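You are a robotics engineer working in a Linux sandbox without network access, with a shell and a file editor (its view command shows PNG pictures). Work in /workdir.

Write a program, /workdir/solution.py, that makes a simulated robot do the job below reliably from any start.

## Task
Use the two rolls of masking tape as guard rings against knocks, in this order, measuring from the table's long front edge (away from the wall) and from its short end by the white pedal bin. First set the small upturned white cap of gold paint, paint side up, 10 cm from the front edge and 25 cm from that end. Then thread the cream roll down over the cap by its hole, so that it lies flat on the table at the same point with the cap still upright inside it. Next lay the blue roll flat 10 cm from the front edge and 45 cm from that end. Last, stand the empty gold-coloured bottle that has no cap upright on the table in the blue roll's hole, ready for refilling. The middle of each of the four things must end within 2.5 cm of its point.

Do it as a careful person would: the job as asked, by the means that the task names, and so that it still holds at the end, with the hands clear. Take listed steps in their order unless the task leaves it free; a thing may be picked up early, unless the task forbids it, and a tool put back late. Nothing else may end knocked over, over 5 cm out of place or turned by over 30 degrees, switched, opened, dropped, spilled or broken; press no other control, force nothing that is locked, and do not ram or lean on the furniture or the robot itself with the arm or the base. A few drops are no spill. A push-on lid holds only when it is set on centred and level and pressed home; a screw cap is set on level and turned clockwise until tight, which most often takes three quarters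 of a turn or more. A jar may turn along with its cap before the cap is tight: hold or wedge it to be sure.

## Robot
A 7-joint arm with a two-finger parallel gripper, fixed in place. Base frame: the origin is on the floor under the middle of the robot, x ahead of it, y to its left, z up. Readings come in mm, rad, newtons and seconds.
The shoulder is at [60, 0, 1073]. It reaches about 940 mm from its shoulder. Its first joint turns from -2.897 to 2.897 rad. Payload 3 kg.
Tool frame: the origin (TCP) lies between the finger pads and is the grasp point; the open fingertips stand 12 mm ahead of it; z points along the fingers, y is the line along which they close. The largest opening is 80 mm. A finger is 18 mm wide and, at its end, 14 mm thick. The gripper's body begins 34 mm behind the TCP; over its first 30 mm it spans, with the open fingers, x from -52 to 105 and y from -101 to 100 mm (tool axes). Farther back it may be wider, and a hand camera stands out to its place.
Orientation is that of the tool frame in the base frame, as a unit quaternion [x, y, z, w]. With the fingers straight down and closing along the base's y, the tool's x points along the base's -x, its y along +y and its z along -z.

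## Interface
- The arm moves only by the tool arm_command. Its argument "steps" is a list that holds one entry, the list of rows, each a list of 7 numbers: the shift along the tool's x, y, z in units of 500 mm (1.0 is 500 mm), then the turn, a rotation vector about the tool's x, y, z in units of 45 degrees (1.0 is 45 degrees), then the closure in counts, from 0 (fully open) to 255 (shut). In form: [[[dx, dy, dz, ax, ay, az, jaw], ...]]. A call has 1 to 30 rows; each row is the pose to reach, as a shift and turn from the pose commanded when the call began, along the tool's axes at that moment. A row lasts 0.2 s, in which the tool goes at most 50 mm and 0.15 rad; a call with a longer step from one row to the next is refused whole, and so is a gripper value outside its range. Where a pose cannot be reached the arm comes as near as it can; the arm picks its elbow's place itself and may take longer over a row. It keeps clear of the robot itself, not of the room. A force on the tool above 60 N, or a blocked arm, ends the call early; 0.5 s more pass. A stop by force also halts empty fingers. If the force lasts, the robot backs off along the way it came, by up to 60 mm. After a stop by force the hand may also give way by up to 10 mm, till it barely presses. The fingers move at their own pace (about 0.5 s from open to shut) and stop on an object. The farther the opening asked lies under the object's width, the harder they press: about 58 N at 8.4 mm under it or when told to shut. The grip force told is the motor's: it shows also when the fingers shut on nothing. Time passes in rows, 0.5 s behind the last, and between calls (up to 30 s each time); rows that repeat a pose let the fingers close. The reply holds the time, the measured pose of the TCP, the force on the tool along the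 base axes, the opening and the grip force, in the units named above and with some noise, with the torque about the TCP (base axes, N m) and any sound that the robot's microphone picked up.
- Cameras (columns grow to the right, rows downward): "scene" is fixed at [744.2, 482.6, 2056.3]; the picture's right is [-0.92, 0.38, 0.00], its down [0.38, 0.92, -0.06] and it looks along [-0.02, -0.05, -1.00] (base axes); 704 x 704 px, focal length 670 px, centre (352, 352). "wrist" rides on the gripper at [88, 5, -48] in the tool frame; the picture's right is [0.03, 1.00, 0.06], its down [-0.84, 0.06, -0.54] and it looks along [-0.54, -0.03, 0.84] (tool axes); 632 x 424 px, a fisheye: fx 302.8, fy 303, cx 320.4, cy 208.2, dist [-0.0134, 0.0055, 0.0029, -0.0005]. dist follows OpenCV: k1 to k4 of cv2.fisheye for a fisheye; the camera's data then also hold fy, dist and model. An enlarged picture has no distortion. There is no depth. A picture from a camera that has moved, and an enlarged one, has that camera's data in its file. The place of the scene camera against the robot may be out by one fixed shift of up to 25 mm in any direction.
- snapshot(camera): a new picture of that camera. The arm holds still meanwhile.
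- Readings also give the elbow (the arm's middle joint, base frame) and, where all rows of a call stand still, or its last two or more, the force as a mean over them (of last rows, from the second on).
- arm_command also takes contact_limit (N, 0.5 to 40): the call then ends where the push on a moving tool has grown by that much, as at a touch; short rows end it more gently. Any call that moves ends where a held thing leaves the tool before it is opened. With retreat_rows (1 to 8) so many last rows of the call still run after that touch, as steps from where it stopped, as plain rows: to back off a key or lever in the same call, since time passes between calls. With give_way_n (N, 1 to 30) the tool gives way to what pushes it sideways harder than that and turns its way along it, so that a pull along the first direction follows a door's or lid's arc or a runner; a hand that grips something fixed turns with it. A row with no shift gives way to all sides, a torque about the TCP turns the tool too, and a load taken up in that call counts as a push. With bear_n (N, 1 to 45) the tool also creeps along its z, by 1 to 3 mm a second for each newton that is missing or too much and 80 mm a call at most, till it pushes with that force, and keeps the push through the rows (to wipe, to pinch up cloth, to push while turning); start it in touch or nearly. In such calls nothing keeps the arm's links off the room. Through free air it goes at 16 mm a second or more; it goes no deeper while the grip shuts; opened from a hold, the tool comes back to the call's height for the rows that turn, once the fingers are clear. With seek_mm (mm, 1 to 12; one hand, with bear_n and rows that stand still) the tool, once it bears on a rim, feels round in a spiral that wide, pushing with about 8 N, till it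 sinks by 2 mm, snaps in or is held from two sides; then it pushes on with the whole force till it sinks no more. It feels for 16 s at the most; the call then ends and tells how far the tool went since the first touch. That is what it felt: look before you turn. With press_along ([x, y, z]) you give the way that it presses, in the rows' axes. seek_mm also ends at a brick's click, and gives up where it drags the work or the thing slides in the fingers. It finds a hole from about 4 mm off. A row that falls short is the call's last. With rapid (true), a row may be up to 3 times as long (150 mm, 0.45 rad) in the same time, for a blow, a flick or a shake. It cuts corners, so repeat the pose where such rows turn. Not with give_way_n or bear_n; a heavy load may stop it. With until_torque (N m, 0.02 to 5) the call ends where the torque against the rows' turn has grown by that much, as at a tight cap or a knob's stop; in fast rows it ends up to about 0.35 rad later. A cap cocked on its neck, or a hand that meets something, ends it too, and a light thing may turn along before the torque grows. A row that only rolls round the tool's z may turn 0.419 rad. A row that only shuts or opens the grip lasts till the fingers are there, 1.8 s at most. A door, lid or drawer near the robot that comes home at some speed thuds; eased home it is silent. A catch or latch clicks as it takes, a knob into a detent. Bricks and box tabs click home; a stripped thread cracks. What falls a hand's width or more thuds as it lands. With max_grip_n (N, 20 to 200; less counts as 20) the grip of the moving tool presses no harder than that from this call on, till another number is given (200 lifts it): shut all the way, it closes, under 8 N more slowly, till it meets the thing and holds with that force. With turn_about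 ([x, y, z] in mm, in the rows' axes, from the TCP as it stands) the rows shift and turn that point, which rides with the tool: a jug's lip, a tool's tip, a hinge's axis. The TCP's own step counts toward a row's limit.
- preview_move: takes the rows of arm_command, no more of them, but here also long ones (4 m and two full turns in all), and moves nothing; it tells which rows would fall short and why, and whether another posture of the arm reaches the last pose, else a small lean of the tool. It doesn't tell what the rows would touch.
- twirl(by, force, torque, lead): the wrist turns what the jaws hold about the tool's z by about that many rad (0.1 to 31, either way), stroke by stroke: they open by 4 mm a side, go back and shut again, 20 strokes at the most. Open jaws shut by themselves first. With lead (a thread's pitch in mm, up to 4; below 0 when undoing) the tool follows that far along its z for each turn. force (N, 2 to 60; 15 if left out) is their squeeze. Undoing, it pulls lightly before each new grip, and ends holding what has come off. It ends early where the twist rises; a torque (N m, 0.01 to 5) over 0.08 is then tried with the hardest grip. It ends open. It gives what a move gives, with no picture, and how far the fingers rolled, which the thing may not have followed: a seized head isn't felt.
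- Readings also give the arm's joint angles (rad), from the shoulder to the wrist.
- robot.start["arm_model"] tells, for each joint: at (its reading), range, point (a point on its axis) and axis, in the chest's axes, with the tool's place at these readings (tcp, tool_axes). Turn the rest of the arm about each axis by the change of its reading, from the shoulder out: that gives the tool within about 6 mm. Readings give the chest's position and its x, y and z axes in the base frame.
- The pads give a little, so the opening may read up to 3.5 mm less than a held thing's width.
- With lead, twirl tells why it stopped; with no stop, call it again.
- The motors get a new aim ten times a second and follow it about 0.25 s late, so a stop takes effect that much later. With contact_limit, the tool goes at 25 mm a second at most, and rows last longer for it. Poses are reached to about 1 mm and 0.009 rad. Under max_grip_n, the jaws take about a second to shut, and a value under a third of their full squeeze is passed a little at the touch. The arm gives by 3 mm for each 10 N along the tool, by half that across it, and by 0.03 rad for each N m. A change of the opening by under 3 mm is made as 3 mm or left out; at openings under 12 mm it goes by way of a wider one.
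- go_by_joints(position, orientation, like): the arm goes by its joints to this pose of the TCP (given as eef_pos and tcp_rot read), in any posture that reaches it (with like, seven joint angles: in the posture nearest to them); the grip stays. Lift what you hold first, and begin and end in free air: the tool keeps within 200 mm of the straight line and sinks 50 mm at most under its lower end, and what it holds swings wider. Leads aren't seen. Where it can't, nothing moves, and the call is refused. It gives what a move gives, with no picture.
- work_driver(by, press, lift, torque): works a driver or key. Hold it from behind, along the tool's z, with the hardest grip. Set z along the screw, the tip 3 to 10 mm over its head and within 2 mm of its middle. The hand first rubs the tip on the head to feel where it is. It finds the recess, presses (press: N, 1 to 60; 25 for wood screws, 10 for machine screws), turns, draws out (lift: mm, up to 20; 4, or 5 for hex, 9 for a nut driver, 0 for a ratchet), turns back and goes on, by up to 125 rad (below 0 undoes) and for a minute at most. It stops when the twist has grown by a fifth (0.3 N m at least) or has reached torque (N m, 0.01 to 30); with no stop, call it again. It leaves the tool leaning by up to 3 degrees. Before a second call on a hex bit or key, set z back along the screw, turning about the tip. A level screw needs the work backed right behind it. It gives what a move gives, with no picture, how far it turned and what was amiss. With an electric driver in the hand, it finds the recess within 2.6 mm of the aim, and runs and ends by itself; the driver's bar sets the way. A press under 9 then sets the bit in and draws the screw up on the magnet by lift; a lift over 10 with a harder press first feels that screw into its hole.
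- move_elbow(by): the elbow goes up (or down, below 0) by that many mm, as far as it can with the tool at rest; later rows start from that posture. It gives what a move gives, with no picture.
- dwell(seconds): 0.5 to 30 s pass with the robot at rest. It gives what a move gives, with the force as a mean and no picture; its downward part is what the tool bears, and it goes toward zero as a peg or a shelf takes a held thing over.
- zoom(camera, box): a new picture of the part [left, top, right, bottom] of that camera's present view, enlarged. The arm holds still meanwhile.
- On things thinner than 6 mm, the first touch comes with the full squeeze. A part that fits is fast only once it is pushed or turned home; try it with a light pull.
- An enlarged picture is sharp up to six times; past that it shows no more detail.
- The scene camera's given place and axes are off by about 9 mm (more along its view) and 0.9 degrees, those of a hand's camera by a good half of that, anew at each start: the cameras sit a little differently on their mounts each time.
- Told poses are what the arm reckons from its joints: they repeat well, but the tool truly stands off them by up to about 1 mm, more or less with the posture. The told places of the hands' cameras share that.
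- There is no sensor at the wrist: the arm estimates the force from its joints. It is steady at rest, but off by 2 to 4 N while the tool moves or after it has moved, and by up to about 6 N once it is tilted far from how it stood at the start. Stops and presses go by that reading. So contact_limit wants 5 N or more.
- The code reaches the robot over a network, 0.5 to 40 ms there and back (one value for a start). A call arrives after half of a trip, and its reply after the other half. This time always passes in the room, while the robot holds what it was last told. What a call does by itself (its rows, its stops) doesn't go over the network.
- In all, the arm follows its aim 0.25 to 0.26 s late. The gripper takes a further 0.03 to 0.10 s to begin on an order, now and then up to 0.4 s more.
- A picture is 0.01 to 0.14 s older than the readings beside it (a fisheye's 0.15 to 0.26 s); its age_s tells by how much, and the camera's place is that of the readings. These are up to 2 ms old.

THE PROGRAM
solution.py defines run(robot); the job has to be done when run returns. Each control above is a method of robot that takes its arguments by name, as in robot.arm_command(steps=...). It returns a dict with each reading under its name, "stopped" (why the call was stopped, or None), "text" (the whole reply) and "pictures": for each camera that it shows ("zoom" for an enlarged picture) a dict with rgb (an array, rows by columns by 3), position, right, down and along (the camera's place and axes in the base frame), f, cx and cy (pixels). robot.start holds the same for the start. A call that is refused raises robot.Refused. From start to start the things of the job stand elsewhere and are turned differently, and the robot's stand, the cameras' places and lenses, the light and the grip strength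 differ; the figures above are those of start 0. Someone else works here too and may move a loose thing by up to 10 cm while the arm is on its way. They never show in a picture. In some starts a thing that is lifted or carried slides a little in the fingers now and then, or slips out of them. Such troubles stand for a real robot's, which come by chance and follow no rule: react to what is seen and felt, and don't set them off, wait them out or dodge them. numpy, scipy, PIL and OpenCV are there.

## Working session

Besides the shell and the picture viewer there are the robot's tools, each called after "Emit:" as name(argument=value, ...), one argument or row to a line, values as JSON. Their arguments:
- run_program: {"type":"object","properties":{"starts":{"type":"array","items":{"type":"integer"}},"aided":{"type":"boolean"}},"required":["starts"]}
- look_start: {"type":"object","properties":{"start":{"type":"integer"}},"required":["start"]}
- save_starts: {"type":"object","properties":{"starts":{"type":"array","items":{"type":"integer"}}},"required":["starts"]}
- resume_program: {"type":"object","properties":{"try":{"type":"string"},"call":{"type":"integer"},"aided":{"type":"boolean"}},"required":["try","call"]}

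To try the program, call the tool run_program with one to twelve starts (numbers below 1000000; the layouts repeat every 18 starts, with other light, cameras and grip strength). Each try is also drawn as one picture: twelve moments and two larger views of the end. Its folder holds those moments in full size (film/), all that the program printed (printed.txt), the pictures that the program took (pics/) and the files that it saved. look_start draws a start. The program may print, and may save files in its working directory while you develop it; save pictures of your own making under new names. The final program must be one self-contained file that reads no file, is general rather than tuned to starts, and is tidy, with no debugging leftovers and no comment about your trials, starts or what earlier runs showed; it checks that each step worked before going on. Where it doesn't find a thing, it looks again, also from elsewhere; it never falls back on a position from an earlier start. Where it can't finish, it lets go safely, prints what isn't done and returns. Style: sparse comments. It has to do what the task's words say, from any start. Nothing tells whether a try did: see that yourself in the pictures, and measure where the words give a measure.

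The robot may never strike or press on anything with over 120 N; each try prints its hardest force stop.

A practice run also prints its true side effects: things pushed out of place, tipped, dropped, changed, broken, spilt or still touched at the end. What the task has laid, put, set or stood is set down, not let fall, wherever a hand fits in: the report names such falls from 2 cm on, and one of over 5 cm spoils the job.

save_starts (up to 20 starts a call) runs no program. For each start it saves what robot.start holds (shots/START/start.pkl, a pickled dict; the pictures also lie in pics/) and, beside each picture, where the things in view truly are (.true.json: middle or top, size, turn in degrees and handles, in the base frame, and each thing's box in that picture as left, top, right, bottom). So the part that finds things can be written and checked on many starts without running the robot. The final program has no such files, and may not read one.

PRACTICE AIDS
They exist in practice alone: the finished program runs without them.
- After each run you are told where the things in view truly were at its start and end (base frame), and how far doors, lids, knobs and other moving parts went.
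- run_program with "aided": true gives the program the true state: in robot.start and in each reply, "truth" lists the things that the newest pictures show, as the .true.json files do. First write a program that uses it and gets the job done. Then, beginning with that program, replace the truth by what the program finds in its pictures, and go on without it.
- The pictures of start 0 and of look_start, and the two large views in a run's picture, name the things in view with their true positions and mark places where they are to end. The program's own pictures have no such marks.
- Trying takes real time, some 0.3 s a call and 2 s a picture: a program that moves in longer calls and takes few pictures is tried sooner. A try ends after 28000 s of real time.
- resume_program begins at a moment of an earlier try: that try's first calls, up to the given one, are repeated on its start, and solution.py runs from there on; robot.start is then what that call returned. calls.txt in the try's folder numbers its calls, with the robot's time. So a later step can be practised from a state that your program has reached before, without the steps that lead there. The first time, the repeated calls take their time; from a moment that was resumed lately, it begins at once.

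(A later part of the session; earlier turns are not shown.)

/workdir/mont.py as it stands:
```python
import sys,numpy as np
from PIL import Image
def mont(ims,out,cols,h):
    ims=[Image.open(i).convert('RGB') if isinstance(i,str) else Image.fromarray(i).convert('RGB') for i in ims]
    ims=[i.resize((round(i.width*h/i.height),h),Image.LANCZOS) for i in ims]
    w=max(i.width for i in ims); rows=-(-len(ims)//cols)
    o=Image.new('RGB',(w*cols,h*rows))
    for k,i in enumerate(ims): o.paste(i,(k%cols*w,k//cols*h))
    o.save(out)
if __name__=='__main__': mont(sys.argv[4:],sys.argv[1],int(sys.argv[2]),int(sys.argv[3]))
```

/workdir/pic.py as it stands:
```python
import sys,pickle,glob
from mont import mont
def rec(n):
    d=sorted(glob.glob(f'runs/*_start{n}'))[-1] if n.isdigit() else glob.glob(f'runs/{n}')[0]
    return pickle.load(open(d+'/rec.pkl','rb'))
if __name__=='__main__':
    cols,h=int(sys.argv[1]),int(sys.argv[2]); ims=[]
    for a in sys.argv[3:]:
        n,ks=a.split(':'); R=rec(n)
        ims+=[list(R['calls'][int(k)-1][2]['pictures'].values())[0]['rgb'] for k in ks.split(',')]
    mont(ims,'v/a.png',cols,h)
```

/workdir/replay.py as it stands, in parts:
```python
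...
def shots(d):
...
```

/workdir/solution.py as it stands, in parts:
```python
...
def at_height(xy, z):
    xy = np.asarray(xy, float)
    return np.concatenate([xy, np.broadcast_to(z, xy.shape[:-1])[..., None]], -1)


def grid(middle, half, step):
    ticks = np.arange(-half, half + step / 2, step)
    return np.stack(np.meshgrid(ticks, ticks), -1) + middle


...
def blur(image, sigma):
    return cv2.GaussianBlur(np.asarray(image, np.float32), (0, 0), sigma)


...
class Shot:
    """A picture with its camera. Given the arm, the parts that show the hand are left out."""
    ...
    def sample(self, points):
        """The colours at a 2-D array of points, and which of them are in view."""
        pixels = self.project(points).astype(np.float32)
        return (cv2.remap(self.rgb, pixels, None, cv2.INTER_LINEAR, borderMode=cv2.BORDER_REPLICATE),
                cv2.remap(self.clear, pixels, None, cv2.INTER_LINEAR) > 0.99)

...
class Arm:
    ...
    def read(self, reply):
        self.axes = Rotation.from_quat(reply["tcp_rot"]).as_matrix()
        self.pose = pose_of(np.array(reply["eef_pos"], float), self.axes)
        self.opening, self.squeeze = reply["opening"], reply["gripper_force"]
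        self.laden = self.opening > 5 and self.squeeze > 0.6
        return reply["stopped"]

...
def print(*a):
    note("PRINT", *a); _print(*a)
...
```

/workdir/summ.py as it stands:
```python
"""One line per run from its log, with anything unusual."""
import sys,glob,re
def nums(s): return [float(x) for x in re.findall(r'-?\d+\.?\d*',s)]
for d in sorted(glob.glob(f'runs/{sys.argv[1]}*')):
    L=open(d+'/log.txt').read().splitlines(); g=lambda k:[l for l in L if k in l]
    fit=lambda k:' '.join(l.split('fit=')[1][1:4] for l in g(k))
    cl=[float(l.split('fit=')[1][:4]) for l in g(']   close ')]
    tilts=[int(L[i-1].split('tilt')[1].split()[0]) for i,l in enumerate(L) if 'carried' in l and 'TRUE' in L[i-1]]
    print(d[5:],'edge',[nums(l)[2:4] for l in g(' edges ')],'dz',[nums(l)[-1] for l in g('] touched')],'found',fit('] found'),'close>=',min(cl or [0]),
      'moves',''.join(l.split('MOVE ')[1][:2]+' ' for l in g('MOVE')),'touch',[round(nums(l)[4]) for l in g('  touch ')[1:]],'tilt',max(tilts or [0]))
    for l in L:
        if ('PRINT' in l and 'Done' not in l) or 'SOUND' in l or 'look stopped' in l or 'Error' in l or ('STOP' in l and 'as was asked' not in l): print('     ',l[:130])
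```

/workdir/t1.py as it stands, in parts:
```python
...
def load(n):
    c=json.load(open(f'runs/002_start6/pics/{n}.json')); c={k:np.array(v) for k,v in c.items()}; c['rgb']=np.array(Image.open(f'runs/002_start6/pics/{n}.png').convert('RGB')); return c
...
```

Emit:
run_program(
  starts=[36,37,38,39,40,41,42,43,44,45,46,47],
  aided=true,
)

```text
start 36: the program ran to its end; ended at 210 s after 123 calls; force stops 0; side effects: none; picture: runs/023_start36/film.png
truly, at the start (base frame, mm): upturned cap of gold paint middle [448.0, 531.0, 767.0], turned -178.0 degrees; bare front strip top [855.0, 471.0, 758.0], turned 3.0 degrees; masking tape middle [296.0, 513.0, 771.0], turned 91.0 degrees; masking tape middle [738.0, 466.0, 771.0], turned -120.0 degrees; empty uncapped paint bottle middle [613.0, 551.0, 806.0], turned 102.0 degrees
truly, at the end (base frame, mm): upturned cap of gold paint middle [319.0, 418.0, 767.0], turned 179.0 degrees; bare front strip top [855.0, 471.0, 758.0], turned 3.0 degrees; masking tape middle [312.0, 410.0, 771.0], turned 91.0 degrees; masking tape middle [526.0, 427.0, 771.0], turned -123.0 degrees; empty uncapped paint bottle middle [526.0, 427.0, 806.0], turned 102.0 degrees; turntable plate middle [468.0, 703.0, 801.0], turned to 0.0 degrees (shut 0.0, open 360.0); turntable stand middle [468.0, 703.0, 775.0], turned 5.0 degrees; white mixing cup middle [647.0, 699.0, 774.0], turned -11.0 degrees; wooden stir stick middle [236.0, 601.0, 759.0], turned 17.0 degrees; stubby yellow brush middle [223.0, 678.0, 764.0], turned -5.0 degrees; gold paint bottle cap middle [597.0, 847.0, 850.0], turned 56.0 degrees; blue mixing cup middle [369.0, 802.0, 774.0], turned -42.0 degrees; fine black brush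 middle [233.0, 716.0, 761.0], turned 2.0 degrees; gold paint bottle middle [597.0, 847.0, 806.0], turned 56.0 degrees
truly, parts that move: turntable plate turns from 0 (shut) to 360 (open) degrees: 0 at the start, 0 to 0 on the way, 0 at the end
Done: the cap stands in the cream roll and the bottle in the blue roll, each at its point.

start 37: the program ran to its end; ended at 222 s after 123 calls; force stops 0; side effects: none; picture: runs/023_start37/film.png
truly, at the start (base frame, mm): upturned cap of gold paint middle [356.0, 548.0, 766.0], turned -144.0 degrees; bare front strip top [781.0, 441.0, 756.0], turned 3.0 degrees; masking tape middle [81.0, 472.0, 769.0], turned 78.0 degrees; masking tape middle [477.0, 419.0, 769.0], turned -171.0 degrees; empty uncapped paint bottle middle [689.0, 533.0, 804.0], turned -21.0 degrees; wooden stir stick middle [93.0, 588.0, 757.0], turned -7.0 degrees; stubby yellow brush middle [168.0, 633.0, 762.0], turned 18.0 degrees; fine black brush middle [136.0, 686.0, 759.0], turned 2.0 degrees; wide red brush middle [134.0, 731.0, 761.0], turned 6.0 degrees
truly, at the end (base frame, mm): upturned cap of gold paint middle [254.0, 387.0, 765.0], turned -129.0 degrees; bare front strip top [781.0, 441.0, 756.0], turned 3.0 degrees; masking tape middle [261.0, 379.0, 769.0], turned 80.0 degrees; masking tape middle [453.0, 398.0, 769.0], turned -157.0 degrees; empty uncapped paint bottle middle [452.0, 397.0, 804.0], turned -22.0 degrees; turntable plate middle [388.0, 665.0, 799.0], turned to 0.0 degrees (shut 0.0, open 360.0); turntable stand middle [388.0, 665.0, 773.0], turned 0.0 degrees; white mixing cup middle [580.0, 650.0, 773.0], turned 21.0 degrees; stubby yellow brush middle [168.0, 633.0,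 762.0], turned 18.0 degrees; gold paint bottle cap middle [521.0, 796.0, 848.0], turned 43.0 degrees; gold paint bottle middle [521.0, 796.0, 804.0], turned 43.0 degrees; wooden stir stick middle [93.0, 588.0, 757.0], turned -7.0 degrees
truly, parts that move: turntable plate turns from 0 (shut) to 360 (open) degrees: 0 at the start, 0 to 0 on the way, 0 at the end
Done: the cap stands in the cream roll and the bottle in the blue roll, each at its point.

start 38: the program ran to its end; ended at 212 s after 123 calls; force stops 0; side effects: none; picture: runs/023_start38/film.png
truly, at the start (base frame, mm): upturned cap of gold paint middle [488.0, 476.0, 764.0], turned 91.0 degrees; bare front strip top [883.0, 408.0, 755.0], turned 2.0 degrees; masking tape middle [138.0, 451.0, 768.0], turned -82.0 degrees; masking tape middle [674.0, 392.0, 768.0], turned -67.0 degrees; empty uncapped paint bottle middle [601.0, 501.0, 803.0], turned 23.0 degrees; wooden stir stick middle [200.0, 584.0, 756.0], turned -33.0 degrees; stubby yellow brush middle [250.0, 590.0, 761.0], turned 21.0 degrees; fine black brush middle [269.0, 659.0, 758.0], turned -10.0 degrees; wide red brush middle [241.0, 710.0, 760.0], turned 5.0 degrees; sanding block middle [204.0, 835.0, 770.0], turned 70.0 degrees; sponge middle [308.0, 798.0, 771.0]
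truly, at the end (base frame, mm): upturned cap of gold paint middle [355.0, 365.0, 764.0], turned 91.0 degrees; bare front strip top [883.0, 408.0, 755.0], turned 2.0 degrees; masking tape middle [348.0, 361.0, 768.0], turned -85.0 degrees; masking tape middle [553.0, 371.0, 768.0], turned -66.0 degrees; empty uncapped paint bottle middle [553.0, 371.0, 803.0], turned 23.0 degrees; turntable plate middle [497.0, 632.0, 798.0], turned to -0.0 degrees (shut 0.0, open 360.0); white mixing cup middle [669.0, 613.0, 771.0], turned -43.0 degrees; stubby yellow brush middle [250.0, 590.0, 761.0], turned 21.0 degrees; gold paint bottle cap middle [638.0, 776.0, 847.0], turned 48.0 degrees; fine black brush middle [269.0, 659.0, 758.0], turned -10.0 degrees; gold paint bottle middle [638.0, 776.0, 803.0], turned 48.0 degrees; rinse jar middle [557.0, 788.0, 800.0], turned 0.0 degrees; blue mixing cup middle [446.0, 772.0, 771.0], turned -21.0 degrees; wooden stir stick middle [200.0, 584.0, 756.0], turned -33.0 degrees
truly, parts that move: turntable plate turns from 0 (shut) to 360 (open) degrees: -0 at the start, -0 to -0 on the way, -0 at the end
Done: the cap stands in the cream roll and the bottle in the blue roll, each at its point.

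start 39: the program ran to its end; ended at 212 s after 121 calls; force stops 0; side effects: none; picture: runs/023_start39/film.png
truly, at the start (base frame, mm): upturned cap of gold paint middle [544.0, 459.0, 771.0], turned 50.0 degrees; bare front strip top [846.0, 437.0, 761.0], turned 0.0 degrees; masking tape middle [163.0, 527.0, 774.0], turned -44.0 degrees; masking tape middle [758.0, 433.0, 774.0], turned -33.0 degrees; empty uncapped paint bottle middle [384.0, 528.0, 809.0], turned -87.0 degrees
truly, at the end (base frame, mm): upturned cap of gold paint middle [316.0, 411.0, 771.0], turned 50.0 degrees; bare front strip top [846.0, 437.0, 761.0], turned 0.0 degrees; masking tape middle [313.0, 403.0, 774.0], turned -60.0 degrees; masking tape middle [516.0, 411.0, 774.0], turned -33.0 degrees; empty uncapped paint bottle middle [516.0, 409.0, 809.0], turned -88.0 degrees; white mixing cup middle [598.0, 618.0, 778.0], turned -7.0 degrees; turntable plate middle [477.0, 681.0, 804.0], turned to 0.0 degrees (shut 0.0, open 360.0); turntable stand middle [477.0, 681.0, 778.0], turned -22.0 degrees; wooden stir stick middle [254.0, 608.0, 762.0], turned -2.0 degrees; gold paint bottle cap middle [591.0, 825.0, 853.0], turned 40.0 degrees; gold paint bottle middle [591.0, 825.0, 809.0], turned 40.0 degrees; fine black brush middle [227.0, 715.0, 764.0], turned -5.0 degrees; blue mixing cup middle [377.0, 808.0, 778.0], turned 8.0 degrees
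truly, parts that move: turntable plate turns from 0 (shut) to 360 (open) degrees: 0 at the start, 0 to 0 on the way, 0 at the end
Done: the cap stands in the cream roll and the bottle in the blue roll, each at its point.

start 40: the program ran to its end; ended at 242 s after 126 calls; force stops 0; side effects: spent bottle tipped; picture: runs/023_start40/film.png
truly, at the start (base frame, mm): upturned cap of gold paint middle [469.0, 530.0, 775.0], turned -80.0 degrees; bare front strip top [796.0, 478.0, 766.0], turned 3.0 degrees; masking tape middle [158.0, 556.0, 779.0], turned -7.0 degrees; masking tape middle [668.0, 519.0, 779.0], turned -35.0 degrees; empty uncapped paint bottle middle [530.0, 553.0, 814.0], turned -29.0 degrees
truly, at the end (base frame, mm): upturned cap of gold paint middle [269.0, 428.0, 775.0], turned -49.0 degrees; bare front strip top [796.0, 478.0, 766.0], turned 3.0 degrees; masking tape middle [266.0, 419.0, 779.0], turned -20.0 degrees; masking tape middle [555.0, 539.0, 779.0], turned -88.0 degrees; empty uncapped paint bottle middle [452.0, 566.0, 784.0], turned 72.0 degrees; white mixing cup middle [561.0, 660.0, 782.0], turned 16.0 degrees; black timer case middle [737.0, 746.0, 810.0], turned -36.0 degrees; turntable plate middle [404.0, 709.0, 809.0], turned to 0.0 degrees (shut 0.0, open 360.0); gold paint bottle cap middle [539.0, 837.0, 858.0], turned 16.0 degrees; turntable stand middle [404.0, 709.0, 783.0], turned 49.0 degrees; gold paint bottle middle [539.0, 837.0, 814.0], turned 16.0 degrees; small blue brush middle [910.0, 678.0, 770.0], turned 158.0 degrees; rinse jar middle [450.0, 846.0, 811.0], turned 2.0 degrees
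truly, parts that move: turntable plate turns from 0 (shut) to 360 (open) degrees: 0 at the start, 0 to 0 on the way, 0 at the end
Starting again with the blue roll: the blue roll is not where it was.
Stopped: the bottle was not found upright on the table. Not done: blue roll, bottle.

start 41: the program ran to its end; ended at 234 s after 135 calls; force stops 0; side effects: none; picture: runs/023_start41/film.png
truly, at the start (base frame, mm): upturned cap of gold paint middle [620.0, 351.0, 767.0], turned -44.0 degrees; bare front strip top [903.0, 419.0, 758.0], turned -2.0 degrees; masking tape middle [270.0, 502.0, 771.0], turned -162.0 degrees; masking tape middle [834.0, 435.0, 771.0], turned -63.0 degrees; empty uncapped paint bottle middle [567.0, 542.0, 806.0], turned 23.0 degrees
truly, at the end (base frame, mm): upturned cap of gold paint middle [370.0, 411.0, 767.0], turned -44.0 degrees; bare front strip top [903.0, 419.0, 758.0], turned -2.0 degrees; masking tape middle [374.0, 403.0, 771.0], turned -145.0 degrees; masking tape middle [573.0, 402.0, 771.0], turned -69.0 degrees; empty uncapped paint bottle middle [572.0, 404.0, 806.0], turned 23.0 degrees; turntable plate middle [532.0, 668.0, 800.0], turned to 0.0 degrees (shut 0.0, open 360.0); turntable stand middle [532.0, 668.0, 775.0], turned 38.0 degrees; white mixing cup middle [699.0, 691.0, 774.0], turned 31.0 degrees; wooden stir stick middle [298.0, 602.0, 759.0], turned -21.0 degrees; gold paint bottle cap middle [681.0, 811.0, 850.0], turned 64.0 degrees; blue mixing cup middle [462.0, 788.0, 774.0], turned 26.0 degrees; fine black brush middle [282.0, 692.0, 761.0], turned -6.0 degrees; stubby yellow brush middle [241.0, 646.0, 764.0], turned -8.0 degrees; gold paint bottle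 middle [681.0, 811.0, 806.0], turned 64.0 degrees
truly, parts that move: turntable plate turns from 0 (shut) to 360 (open) degrees: 0 at the start, 0 to 0 on the way, 0 at the end
Starting again with the blue roll: the blue roll is not where it was.
Done: the cap stands in the cream roll and the bottle in the blue roll, each at its point.

start 42: the program ran to its end; ended at 213 s after 119 calls; force stops 0; side effects: none; picture: runs/023_start42/film.png
truly, at the start (base frame, mm): upturned cap of gold paint middle [412.0, 470.0, 764.0], turned 143.0 degrees; bare front strip top [808.0, 412.0, 755.0], turned 1.0 degrees; masking tape middle [104.0, 505.0, 768.0], turned 27.0 degrees; masking tape middle [499.0, 419.0, 768.0], turned -88.0 degrees; empty uncapped paint bottle middle [620.0, 518.0, 803.0], turned -59.0 degrees; wooden stir stick middle [200.0, 559.0, 756.0], turned -39.0 degrees; turntable plate middle [441.0, 646.0, 798.0], turned to 0.0 degrees (shut 0.0, open 360.0); stubby yellow brush middle [216.0, 638.0, 761.0], turned 4.0 degrees; turntable stand middle [441.0, 646.0, 772.0], turned 10.0 degrees; fine black brush middle [173.0, 680.0, 758.0], turned 0.0 degrees; wide red brush middle [172.0, 725.0, 760.0], turned 4.0 degrees; white mixing cup middle [601.0, 592.0, 771.0], turned -54.0 degrees; blue mixing cup middle [376.0, 816.0, 771.0], turned 49.0 degrees; gold paint bottle cap middle [547.0, 790.0, 847.0], turned -31.0 degrees
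truly, at the end (base frame, mm): upturned cap of gold paint middle [279.0, 378.0, 764.0], turned 146.0 degrees; bare front strip top [808.0, 412.0, 755.0], turned 1.0 degrees; masking tape middle [276.0, 370.0, 768.0], turned 27.0 degrees; masking tape middle [479.0, 380.0, 768.0], turned -91.0 degrees; empty uncapped paint bottle middle [477.0, 377.0, 803.0], turned -59.0 degrees; turntable plate middle [441.0, 646.0, 798.0], turned to 0.0 degrees (shut 0.0, open 360.0); white mixing cup middle [601.0, 592.0, 771.0], turned -54.0 degrees; turntable stand middle [441.0, 646.0, 772.0], turned 10.0 degrees; wooden stir stick middle [200.0, 559.0, 756.0], turned -39.0 degrees; stubby yellow brush middle [216.0, 638.0, 761.0], turned 4.0 degrees; gold paint bottle cap middle [547.0, 790.0, 847.0], turned -31.0 degrees; gold paint bottle middle [547.0, 790.0, 803.0], turned -31.0 degrees
truly, parts that move: turntable plate turns from 0 (shut) to 360 (open) degrees: 0 at the start, 0 to 0 on the way, 0 at the end
Done: the cap stands in the cream roll and the bottle in the blue roll, each at its point.

start 43: the program ran to its end; ended at 244 s after 141 calls; force stops 0; side effects: none; picture: runs/023_start43/film.png
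truly, at the start (base frame, mm): upturned cap of gold paint middle [400.0, 426.0, 761.0], turned -154.0 degrees; bare front strip top [828.0, 466.0, 752.0], turned 4.0 degrees; masking tape middle [170.0, 494.0, 764.0], turned 53.0 degrees; masking tape middle [511.0, 484.0, 764.0], turned 120.0 degrees; empty uncapped paint bottle middle [740.0, 555.0, 799.0], turned -139.0 degrees
truly, at the end (base frame, mm): upturned cap of gold paint middle [296.0, 403.0, 761.0], turned -154.0 degrees; bare front strip top [828.0, 466.0, 752.0], turned 4.0 degrees; masking tape middle [289.0, 398.0, 764.0], turned 54.0 degrees; masking tape middle [500.0, 418.0, 764.0], turned 134.0 degrees; empty uncapped paint bottle middle [499.0, 416.0, 799.0], turned -139.0 degrees; turntable plate middle [447.0, 688.0, 794.0], turned to -0.0 degrees (shut 0.0, open 360.0); turntable stand middle [447.0, 688.0, 769.0], turned 21.0 degrees; white mixing cup middle [615.0, 700.0, 768.0], turned -6.0 degrees; wooden stir stick middle [184.0, 580.0, 752.0], turned -15.0 degrees; gold paint bottle cap middle [553.0, 816.0, 844.0], turned 22.0 degrees; gold paint bottle middle [553.0, 816.0, 800.0], turned 22.0 degrees; fine black brush middle [196.0, 694.0, 754.0], turned -10.0 degrees
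truly, parts that move: turntable plate turns from 0 (shut) to 360 (open) degrees: -0 at the start, -0 to -0 on the way, -0 at the end
Starting again with the cream roll: the cream roll is not where it was.
Done: the cap stands in the cream roll and the bottle in the blue roll, each at its point.

start 44: the program ran to its end; ended at 210 s after 117 calls; force stops 0; side effects: none; picture: runs/023_start44/film.png
truly, at the start (base frame, mm): upturned cap of gold paint middle [750.0, -138.0, 777.0], turned 132.0 degrees; bare front strip top [900.0, -413.0, 767.0], turned -51.0 degrees; masking tape middle [560.0, 177.0, 780.0], turned 60.0 degrees; masking tape middle [865.0, -240.0, 780.0], turned -160.0 degrees; empty uncapped paint bottle middle [754.0, -67.0, 815.0], turned -45.0 degrees; wooden stir stick middle [647.0, 134.0, 768.0], turned -100.0 degrees; stubby yellow brush middle [717.0, 175.0, 774.0], turned -72.0 degrees; fine black brush middle [726.0, 254.0, 770.0], turned -52.0 degrees; wide red brush middle [789.0, 243.0, 772.0], turned -47.0 degrees; sanding block middle [800.0, 364.0, 782.0], turned 33.0 degrees; turntable plate middle [864.0, 32.0, 810.0], turned to -0.0 degrees (shut 0.0, open 360.0); sponge middle [879.0, 273.0, 783.0]
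truly, at the end (base frame, mm): upturned cap of gold paint middle [550.0, -15.0, 777.0], turned 131.0 degrees; bare front strip top [900.0, -413.0, 767.0], turned -51.0 degrees; masking tape middle [541.0, -18.0, 780.0], turned 62.0 degrees; masking tape middle [675.0, -171.0, 780.0], turned -160.0 degrees; empty uncapped paint bottle middle [675.0, -171.0, 815.0], turned -43.0 degrees; turntable plate middle [864.0, 32.0, 810.0], turned to -0.0 degrees (shut 0.0, open 360.0); turntable stand middle [864.0, 32.0, 784.0], turned -29.0 degrees; wooden stir stick middle [647.0, 134.0, 768.0], turned -100.0 degrees; stubby yellow brush middle [717.0, 175.0, 774.0], turned -72.0 degrees; white mixing cup middle [996.0, -71.0, 784.0], turned -81.0 degrees; gold paint bottle cap middle [1041.0, 1.0, 859.0], turned -55.0 degrees; gold paint bottle middle [1041.0, 1.0, 815.0], turned -55.0 degrees; fine black brush middle [726.0, 254.0, 770.0], turned -52.0 degrees
truly, parts that move: turntable plate turns from 0 (shut) to 360 (open) degrees: -0 at the start, -0 to -0 on the way, -0 at the end
Done: the cap stands in the cream roll and the bottle in the blue roll, each at its point.

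start 45: the program ran to its end; ended at 204 s after 117 calls; force stops 0; side effects: none; picture: runs/023_start45/film.png
truly, at the start (base frame, mm): upturned cap of gold paint middle [477.0, 421.0, 775.0], turned 72.0 degrees; bare front strip top [868.0, 461.0, 766.0], turned 1.0 degrees; masking tape middle [213.0, 517.0, 778.0], turned 173.0 degrees; masking tape middle [616.0, 466.0, 778.0], turned 83.0 degrees; empty uncapped paint bottle middle [339.0, 557.0, 813.0], turned 162.0 degrees
truly, at the end (base frame, mm): upturned cap of gold paint middle [338.0, 425.0, 775.0], turned 42.0 degrees; bare front strip top [868.0, 461.0, 766.0], turned 1.0 degrees; masking tape middle [334.0, 420.0, 778.0], turned 174.0 degrees; masking tape middle [538.0, 428.0, 778.0], turned 51.0 degrees; empty uncapped paint bottle middle [539.0, 427.0, 813.0], turned 163.0 degrees; turntable plate middle [482.0, 688.0, 808.0], turned to 0.0 degrees (shut 0.0, open 360.0); turntable stand middle [482.0, 688.0, 783.0], turned 36.0 degrees; white mixing cup middle [661.0, 669.0, 782.0], turned -10.0 degrees; wooden stir stick middle [262.0, 622.0, 766.0], turned -18.0 degrees; stubby yellow brush middle [242.0, 661.0, 772.0], turned -2.0 degrees; gold paint bottle cap middle [610.0, 844.0, 858.0], turned 52.0 degrees; blue mixing cup middle [403.0, 805.0, 782.0], turned -47.0 degrees; fine black brush middle [270.0, 731.0, 768.0], turned 4.0 degrees; gold paint bottle middle [610.0, 844.0, 814.0], turned 52.0 degrees
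truly, parts that move: turntable plate turns from 0 (shut) to 360 (open) degrees: 0 at the start, 0 to 0 on the way, 0 at the end
Done: the cap stands in the cream roll and the bottle in the blue roll, each at its point.

start 46: the program ran to its end; ended at 214 s after 117 calls; force stops 0; side effects: none; picture: runs/023_start46/film.png
truly, at the start (base frame, mm): upturned cap of gold paint middle [448.0, 471.0, 779.0], turned -141.0 degrees; bare front strip top [760.0, 451.0, 769.0], turned 6.0 degrees; masking tape middle [56.0, 448.0, 782.0], turned 35.0 degrees; masking tape middle [598.0, 500.0, 782.0], turned 52.0 degrees; empty uncapped paint bottle middle [601.0, 355.0, 817.0], turned -125.0 degrees; wooden stir stick middle [142.0, 518.0, 770.0], turned -18.0 degrees; turntable plate middle [359.0, 645.0, 812.0], turned to -0.0 degrees (shut 0.0, open 360.0); stubby yellow brush middle [140.0, 603.0, 776.0], turned -19.0 degrees; turntable stand middle [359.0, 645.0, 786.0], turned -51.0 degrees; fine black brush middle [81.0, 662.0, 772.0], turned 15.0 degrees
truly, at the end (base frame, mm): upturned cap of gold paint middle [235.0, 369.0, 779.0], turned -141.0 degrees; bare front strip top [760.0, 451.0, 769.0], turned 6.0 degrees; masking tape middle [231.0, 361.0, 782.0], turned 21.0 degrees; masking tape middle [432.0, 389.0, 782.0], turned 48.0 degrees; empty uncapped paint bottle middle [431.0, 387.0, 817.0], turned -125.0 degrees; turntable plate middle [359.0, 645.0, 812.0], turned to -0.0 degrees (shut 0.0, open 360.0); turntable stand middle [359.0, 645.0, 786.0], turned -51.0 degrees; white mixing cup middle [532.0, 645.0, 786.0], turned 66.0 degrees; wooden stir stick middle [142.0, 518.0, 770.0], turned -18.0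 degrees; stubby yellow brush middle [140.0, 603.0, 776.0], turned -19.0 degrees; gold paint bottle cap middle [490.0, 800.0, 861.0], turned -31.0 degrees; rinse jar middle [372.0, 793.0, 814.0], turned -14.0 degrees; gold paint bottle middle [490.0, 800.0, 817.0], turned -31.0 degrees
truly, parts that move: turntable plate turns from 0 (shut) to 360 (open) degrees: -0 at the start, -0 to -0 on the way, -0 at the end
Done: the cap stands in the cream roll and the bottle in the blue roll, each at its point.

start 47: the program ran to its end; ended at 234 s after 135 calls; force stops 0; side effects: none; picture: runs/023_start47/film.png
truly, at the start (base frame, mm): upturned cap of gold paint middle [547.0, 417.0, 776.0], turned -179.0 degrees; bare front strip top [815.0, 420.0, 766.0], turned 2.0 degrees; masking tape middle [189.0, 489.0, 778.0], turned -63.0 degrees; masking tape middle [716.0, 422.0, 778.0], turned 159.0 degrees; empty uncapped paint bottle middle [619.0, 530.0, 814.0], turned 71.0 degrees; turntable plate middle [444.0, 646.0, 809.0], turned to 0.0 degrees (shut 0.0, open 360.0); stubby yellow brush middle [162.0, 601.0, 773.0], turned 3.0 degrees; wooden stir stick middle [145.0, 574.0, 767.0], turned 13.0 degrees
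truly, at the end (base frame, mm): upturned cap of gold paint middle [288.0, 377.0, 776.0], turned -179.0 degrees; bare front strip top [815.0, 420.0, 766.0], turned 2.0 degrees; masking tape middle [280.0, 375.0, 778.0], turned -63.0 degrees; masking tape middle [486.0, 384.0, 778.0], turned 143.0 degrees; empty uncapped paint bottle middle [486.0, 385.0, 814.0], turned 71.0 degrees; turntable plate middle [444.0, 646.0, 809.0], turned to 0.0 degrees (shut 0.0, open 360.0); turntable stand middle [444.0, 646.0, 783.0], turned 5.0 degrees; white mixing cup middle [571.0, 709.0, 783.0], turned 43.0 degrees; gold paint bottle cap middle [562.0, 786.0, 858.0], turned -12.0 degrees; stubby yellow brush middle [162.0, 601.0, 773.0], turned 3.0 degrees; gold paint bottle middle [562.0, 786.0, 814.0], turned -12.0 degrees; wooden stir stick middle [145.0, 574.0, 767.0], turned 13.0 degrees
truly, parts that move: turntable plate turns from 0 (shut) to 360 (open) degrees: 0 at the start, 0 to 0 on the way, 0 at the end
Starting again with the cream roll: the cream roll is not where it was.
Done: the cap stands in the cream roll and the bottle in the blue roll, each at its point.
```

```bash
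cd /workdir && python summ.py 023
```

```text
023_start36 edge [[3.81, 7.36]] dz [-1.88] found .82 .94 .93 .81 close>= 0.79 moves ca cr bl bo  touch [0, 0, 0, 0] tilt 1
023_start37 edge [[3.62, 8.15]] dz [-0.5] found .77 .95 .94 .84 close>= 0.78 moves ca cr bl bo  touch [0, 0, 0, 0] tilt 0
023_start38 edge [[3.42, 4.21]] dz [-0.85] found .79 .94 .92 .81 close>= 0.79 moves ca cr bl bo  touch [0, 0, 0, 0] tilt 0
023_start39 edge [[2.59, 7.1]] dz [-0.21] found .80 .95 .93 .86 close>= 0.79 moves ca cr bl bo  touch [0, 0, 0, 0] tilt 0
023_start40 edge [[3.18, 5.95]] dz [0.61] found .74 .95 .93 .85 close>= 0.0 moves ca cr bl  touch [0, 0] tilt 0
      [85 27] PRINT Starting again with the blue roll: the blue roll is not where it was.
      [126 36] PRINT Stopped: the bottle was not found upright on the table. Not done: blue roll, bottle.
023_start41 edge [[3.33, 8.32]] dz [-1.24] found .77 .95 .93 .81 close>= 0.0 moves ca cr bl bl bo  touch [0, 0, -1, -1] tilt 5
      [85 24] PRINT Starting again with the blue roll: the blue roll is not where it was.
023_start42 edge [[3.89, 7.6]] dz [0.1] found .81 .95 .94 .84 close>= 0.79 moves ca cr bl bo  touch [0, 0, 3, 0] tilt 3
023_start43 edge [[3.92, 9.38]] dz [-1.65] found .75 .93 .94 .84 close>= 0.09 moves ca cr cr bl bo  touch [0, 0, 0, 1] tilt 0
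      [65 23] PRINT Starting again with the cream roll: the cream roll is not where it was.
023_start44 edge [[3.45, 8.8]] dz [-0.54] found .82 .96 .93 .85 close>= 0.78 moves ca cr bl bo  touch [0, 0, -1, -2] tilt 2
023_start45 edge [[4.14, 8.91]] dz [-0.8] found .85 .95 .95 .86 close>= 0.79 moves ca cr bl bo  touch [0, 0, 0, 0] tilt 0
023_start46 edge [[3.68, 6.8]] dz [-0.41] found .82 .95 .93 .87 close>= 0.8 moves ca cr bl bo  touch [0, 0, 0, 0] tilt 0
023_start47 edge [[4.68, 9.94]] dz [-0.19] found .76 .95 .92 .85 close>= 0.08 moves ca cr cr bl bo  touch [0, 0, 0, 0] tilt 1
      [61 24] PRINT Starting again with the cream roll: the cream roll is not where it was.
```

```bash
cd /workdir && sed -n '/MOVE blue/,$p' runs/023_start40/log.txt | cut -c1-170 | head -30; sed -n 78,90p runs/023_start40/calls.txt | cut -c1-160; python pic.py 3 424 023_start40:82,85,89
```

```text
[79 27] MOVE blue roll [632.16 488.61 781.7    2.28   0.     0.  ] [467.99 435.81 766.2 ]
[82 27]   close blue roll [667.99 518.51 766.2 ] s=0.992 fit=0.98 [ 0.  -0.7]
[83 27]     TRUE blue roll [596. 541. 779.] tilt 0 tool [-65.35  -7.    39.56] 
[83 27]     TRUE bottle [523. 555. 817.] tilt 8 tool [-123.37   39.1     1.13] 
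[84 27]     TRUE blue roll [555. 539. 779.] tilt 0 tool [-90.51  25.3   39.24] 
[84 27]     TRUE bottle [452. 566. 784.] tilt 90 tool [-178.13   85.75   33.61] 
[85 27]   close blue roll [667.99 518.51 766.2 ] s=0.992 fit=0.00 [0. 0.]
[85 27] PRINT Starting again with the blue roll: the blue roll is not where it was.
[89 27]   view cap [270.49 427.18 766.2 ] s=1.000 fit=0.00 0.32
[89 27]   view cream roll [266.29 418.68 766.2 ] s=1.000 fit=0.00 0.31
[89 27]   view blue roll [667.99 518.51 766.2 ] s=0.992 fit=0.00 0.80
[89 27]   view bottle [530.99 553.41 766.2 ] s=0.986 fit=0.00 1.00
[91 27]   view blue roll [667.99 518.51 766.2 ] s=0.992 fit=0.00 0.77
[91 27]   view bottle [530.99 553.41 766.2 ] s=0.986 fit=0.00 0.71
[93 27]   view cap [270.49 427.18 766.2 ] s=1.000 fit=0.00 0.39
[93 27]   view cream roll [262.79 414.48 766.2 ] s=1.000 fit=0.00 0.38
[93 27]   view blue roll [667.99 518.51 766.2 ] s=0.992 fit=0.00 0.78
[93 27]   view bottle [530.99 553.41 766.2 ] s=0.986 fit=0.00 1.00
[93 29] tilt blue roll [555.99 538.51 766.2 ] s=0.992 fit=0.91 blue roll [556.   538.5  767.06] s=0.992 fit=0.89 [ 0.01 -0.01]
[93 29] refound blue roll [555.99 538.51 766.2 ] s=0.992 fit=0.91
[95 29]   view cap [269.09 427.88 766.2 ] s=1.000 fit=0.91 1.00
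[95 29]   view cream roll [266.29 419.38 766.2 ] s=1.000 fit=0.98 1.00
[97 29]   view cap [270.49 428.58 766.2 ] s=1.000 fit=0.95 0.53
[97 29]   view cream roll [266.99 421.48 766.2 ] s=1.000 fit=0.60 0.52
[97 29]   view blue roll [554.59 539.21 766.2 ] s=0.992 fit=0.97 1.00
[97 29]   view bottle [530.99 553.41 766.2 ] s=0.986 fit=0.00 1.00
[99 30]   view cap [271.89 428.58 766.2 ] s=1.000 fit=0.60 0.43
[99 30]   view cream roll [268.39 420.08 766.2 ] s=1.000 fit=0.48 0.42
[99 30]   view blue roll [555.99 537.81 766.2 ] s=0.992 fit=0.97 0.99
[99 30]   view bottle [530.99 553.41 766.2 ] s=0.986 fit=0.00 1.00
78 156.7 s arm_command
79 156.7 s snapshot
80 160.4 s arm_command
81 162.3 s arm_command
82 162.3 s snapshot
83 164.0 s arm_command
84 166.1 s arm_command
85 166.2 s snapshot
86 167.9 s arm_command
87 169.2 s arm_command
88 172.4 s arm_command
89 172.4 s snapshot
90 173.8 s arm_command
```

View /workdir/v/a.png

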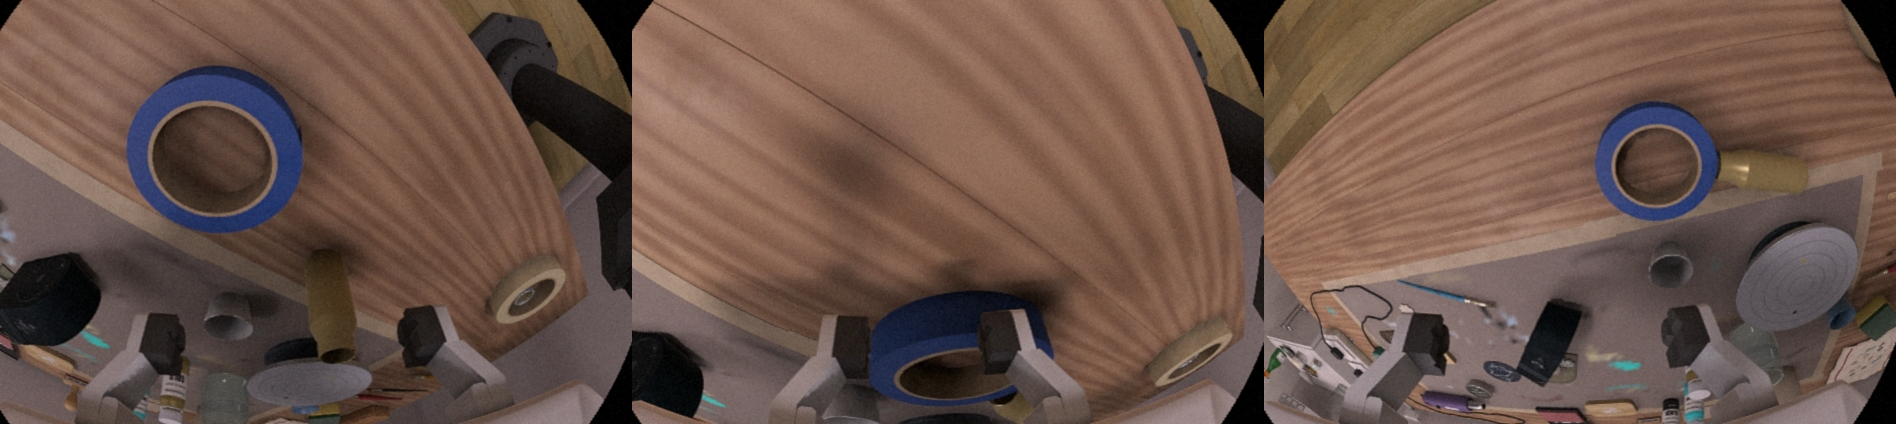

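```bash
cd /workdir && cat replay.py && grep "mount" runs/023_start40/log.txt && cat > /tmp/f.py <<'EOF'
import sys; sys.path.insert(0,'/workdir')
from solution import *
import pickle
R=pickle.load(open('runs/023_start40/rec.pkl','rb'))
class A: pass
def shot(n):
    o=R['calls'][n-1][2]; a=Arm.__new__(Arm); a.mount_error=np.zeros(6); a.read(o); return Shot(o['pictures']['wrist'],a)
ims=[]
for n in (89,97,99,101):
    s=shot(n); p=at_height(grid(np.array([452,566.]),100,0.5),766+18.5)
    rgb,seen=s.sample(p); g=np.log(blur(rgb,2)+8)@np.float32([-.5,1,-.5]); print(np.median(g), g[190:210,170:210].mean())
    ims.append(np.vstack([rgb,np.repeat(np.clip(128+500*g,0,255)[...,None],3,-1)]))
cv2.imwrite('v/a.png',np.hstack(ims)[...,::-1].astype(np.uint8))
print([t for t in R['calls'][96][2]['truth'] if 'empty' in t['name']])
EOF
python /tmp/f.py
```

```text
"""Offline access to recorded runs: shots(dir) yields (call number, Shot, truth)."""
import pickle,re,glob,types,builtins,sys
import numpy as np
builtins.note=lambda *a:None
import core
from core import *
np.set_printoptions(precision=2,suppress=True,linewidth=170)
def nums(s): return [float(x) for x in re.findall(r'-?\d+\.?\d*',s)]
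def shots(d):
    R=pickle.load(open(d+'/rec.pkl','rb')); L=open(d+'/log.txt').read().splitlines()
    m=nums([l for l in L if ' mount ' in l][-1])[2:]; err=np.r_[m[:3],np.radians(m[3:6])]; z=m[6]
    t=nums([l for l in L if '] table ' in l][-1])[2:]; T=Table(np.array(t[:2]),np.radians(t[2]),z)
    arm=Arm(types.SimpleNamespace(start=R['start'])); arm.mount_error=err; out=[]
    for k,(f,kw,o) in enumerate(R['calls']):
        if 'eef_pos' in o: arm.read(o)
        if f=='snapshot' and 'wrist' in o['pictures']:
            s=Shot(o['pictures']['wrist'],arm); s.pose=arm.pose; s.opening=arm.opening; out.append((k+1,s,o.get('truth')))
    return T,out
def true_things(truth,z):
    o=[]; r=[t for t in truth if t['name']=='masking tape']
    for t in truth:
        n='cap' if 'upturned' in t['name'] else 'bottle' if 'empty' in t['name'] else (('cream roll','blue roll')[r[1] is t] if len(r)==2 else None) if t['name']=='masking tape' else None
        if n and abs(t['foot_top_z'][0]-z)<3 and t['tilt']<3: o.append(Thing(n,np.r_[t['centre'][:2],z],t['size'][0]/2/KINDS[n].radius))
    return o
[12 3] mount [-0.77 -3.08 -3.87] [-0.1  -0.06  0.23] 765.58
[24 7] mount [-0.9  -2.04 -2.39] [-0.03 -0.15  0.36] 765.59
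[34 21] mount [-0.75 -1.73 -2.92] [-0.05 -0.17  0.39] 766.20Traceback (most recent call last):
  File "/tmp/f.py", line 10, in <module>
    s=shot(n); p=at_height(grid(np.array([452,566.]),100,0.5),766+18.5)
  File "/tmp/f.py", line 7, in shot
    o=R['calls'][n-1][2]; a=Arm.__new__(Arm); a.mount_error=np.zeros(6); a.read(o); return Shot(o['pictures']['wrist'],a)
                                                                         ~~~~~~^^^
  File "/workdir/solution.py", line 653, in read
    self.axes = Rotation.from_quat(reply["tcp_rot"]).as_matrix()
                                   ~~~~~^^^^^^^^^^^
KeyError: 'tcp_rot'
```

View /workdir/v/a.png

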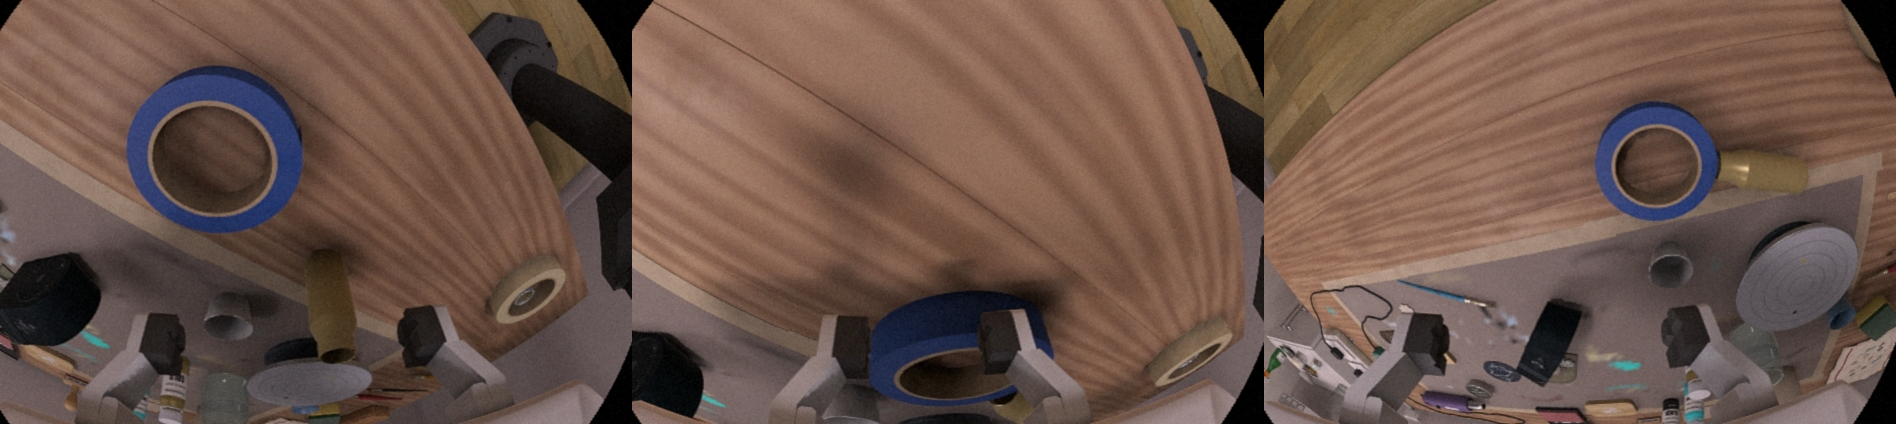

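```bash
cd /workdir && cat > /tmp/f.py <<'EOF'
import sys; sys.path.insert(0,'/workdir')
from replay import *
T,S=shots('runs/023_start40'); S={k:(s,t) for k,s,t in S}
ims=[]
for n in (89,97,99,101):
    s=S[n][0]; p=at_height(grid(np.array([452,566.]),80,0.5),766+18.5)
    rgb,seen=s.sample(p); g=np.log(blur(rgb,2)+8)@np.float32([-.5,1,-.5]); print(np.median(g), g[150:170,130:170].mean())
    ims.append(np.vstack([rgb[60:-60],np.repeat(np.clip(128+500*g,0,255)[...,None],3,-1)[60:-60]]))
cv2.imwrite('v/a.png',np.hstack(ims)[...,::-1].astype(np.uint8))
print([t for t in S[97][1] if 'empty' in t['name']])
EOF
python /tmp/f.py
```

```text
-0.05434084 0.085292794
-0.05765915 0.09039517
-0.05516386 0.08312475
-0.05988145 0.08113794
[{'name': 'empty uncapped paint bottle', 'centre': [452.0, 566.0, 784.0], 'size': [37.0, 37.0, 96.0], 'yaw': 72.0, 'tilt': 90, 'foot_top_z': [758.0, 811.0]}]
```

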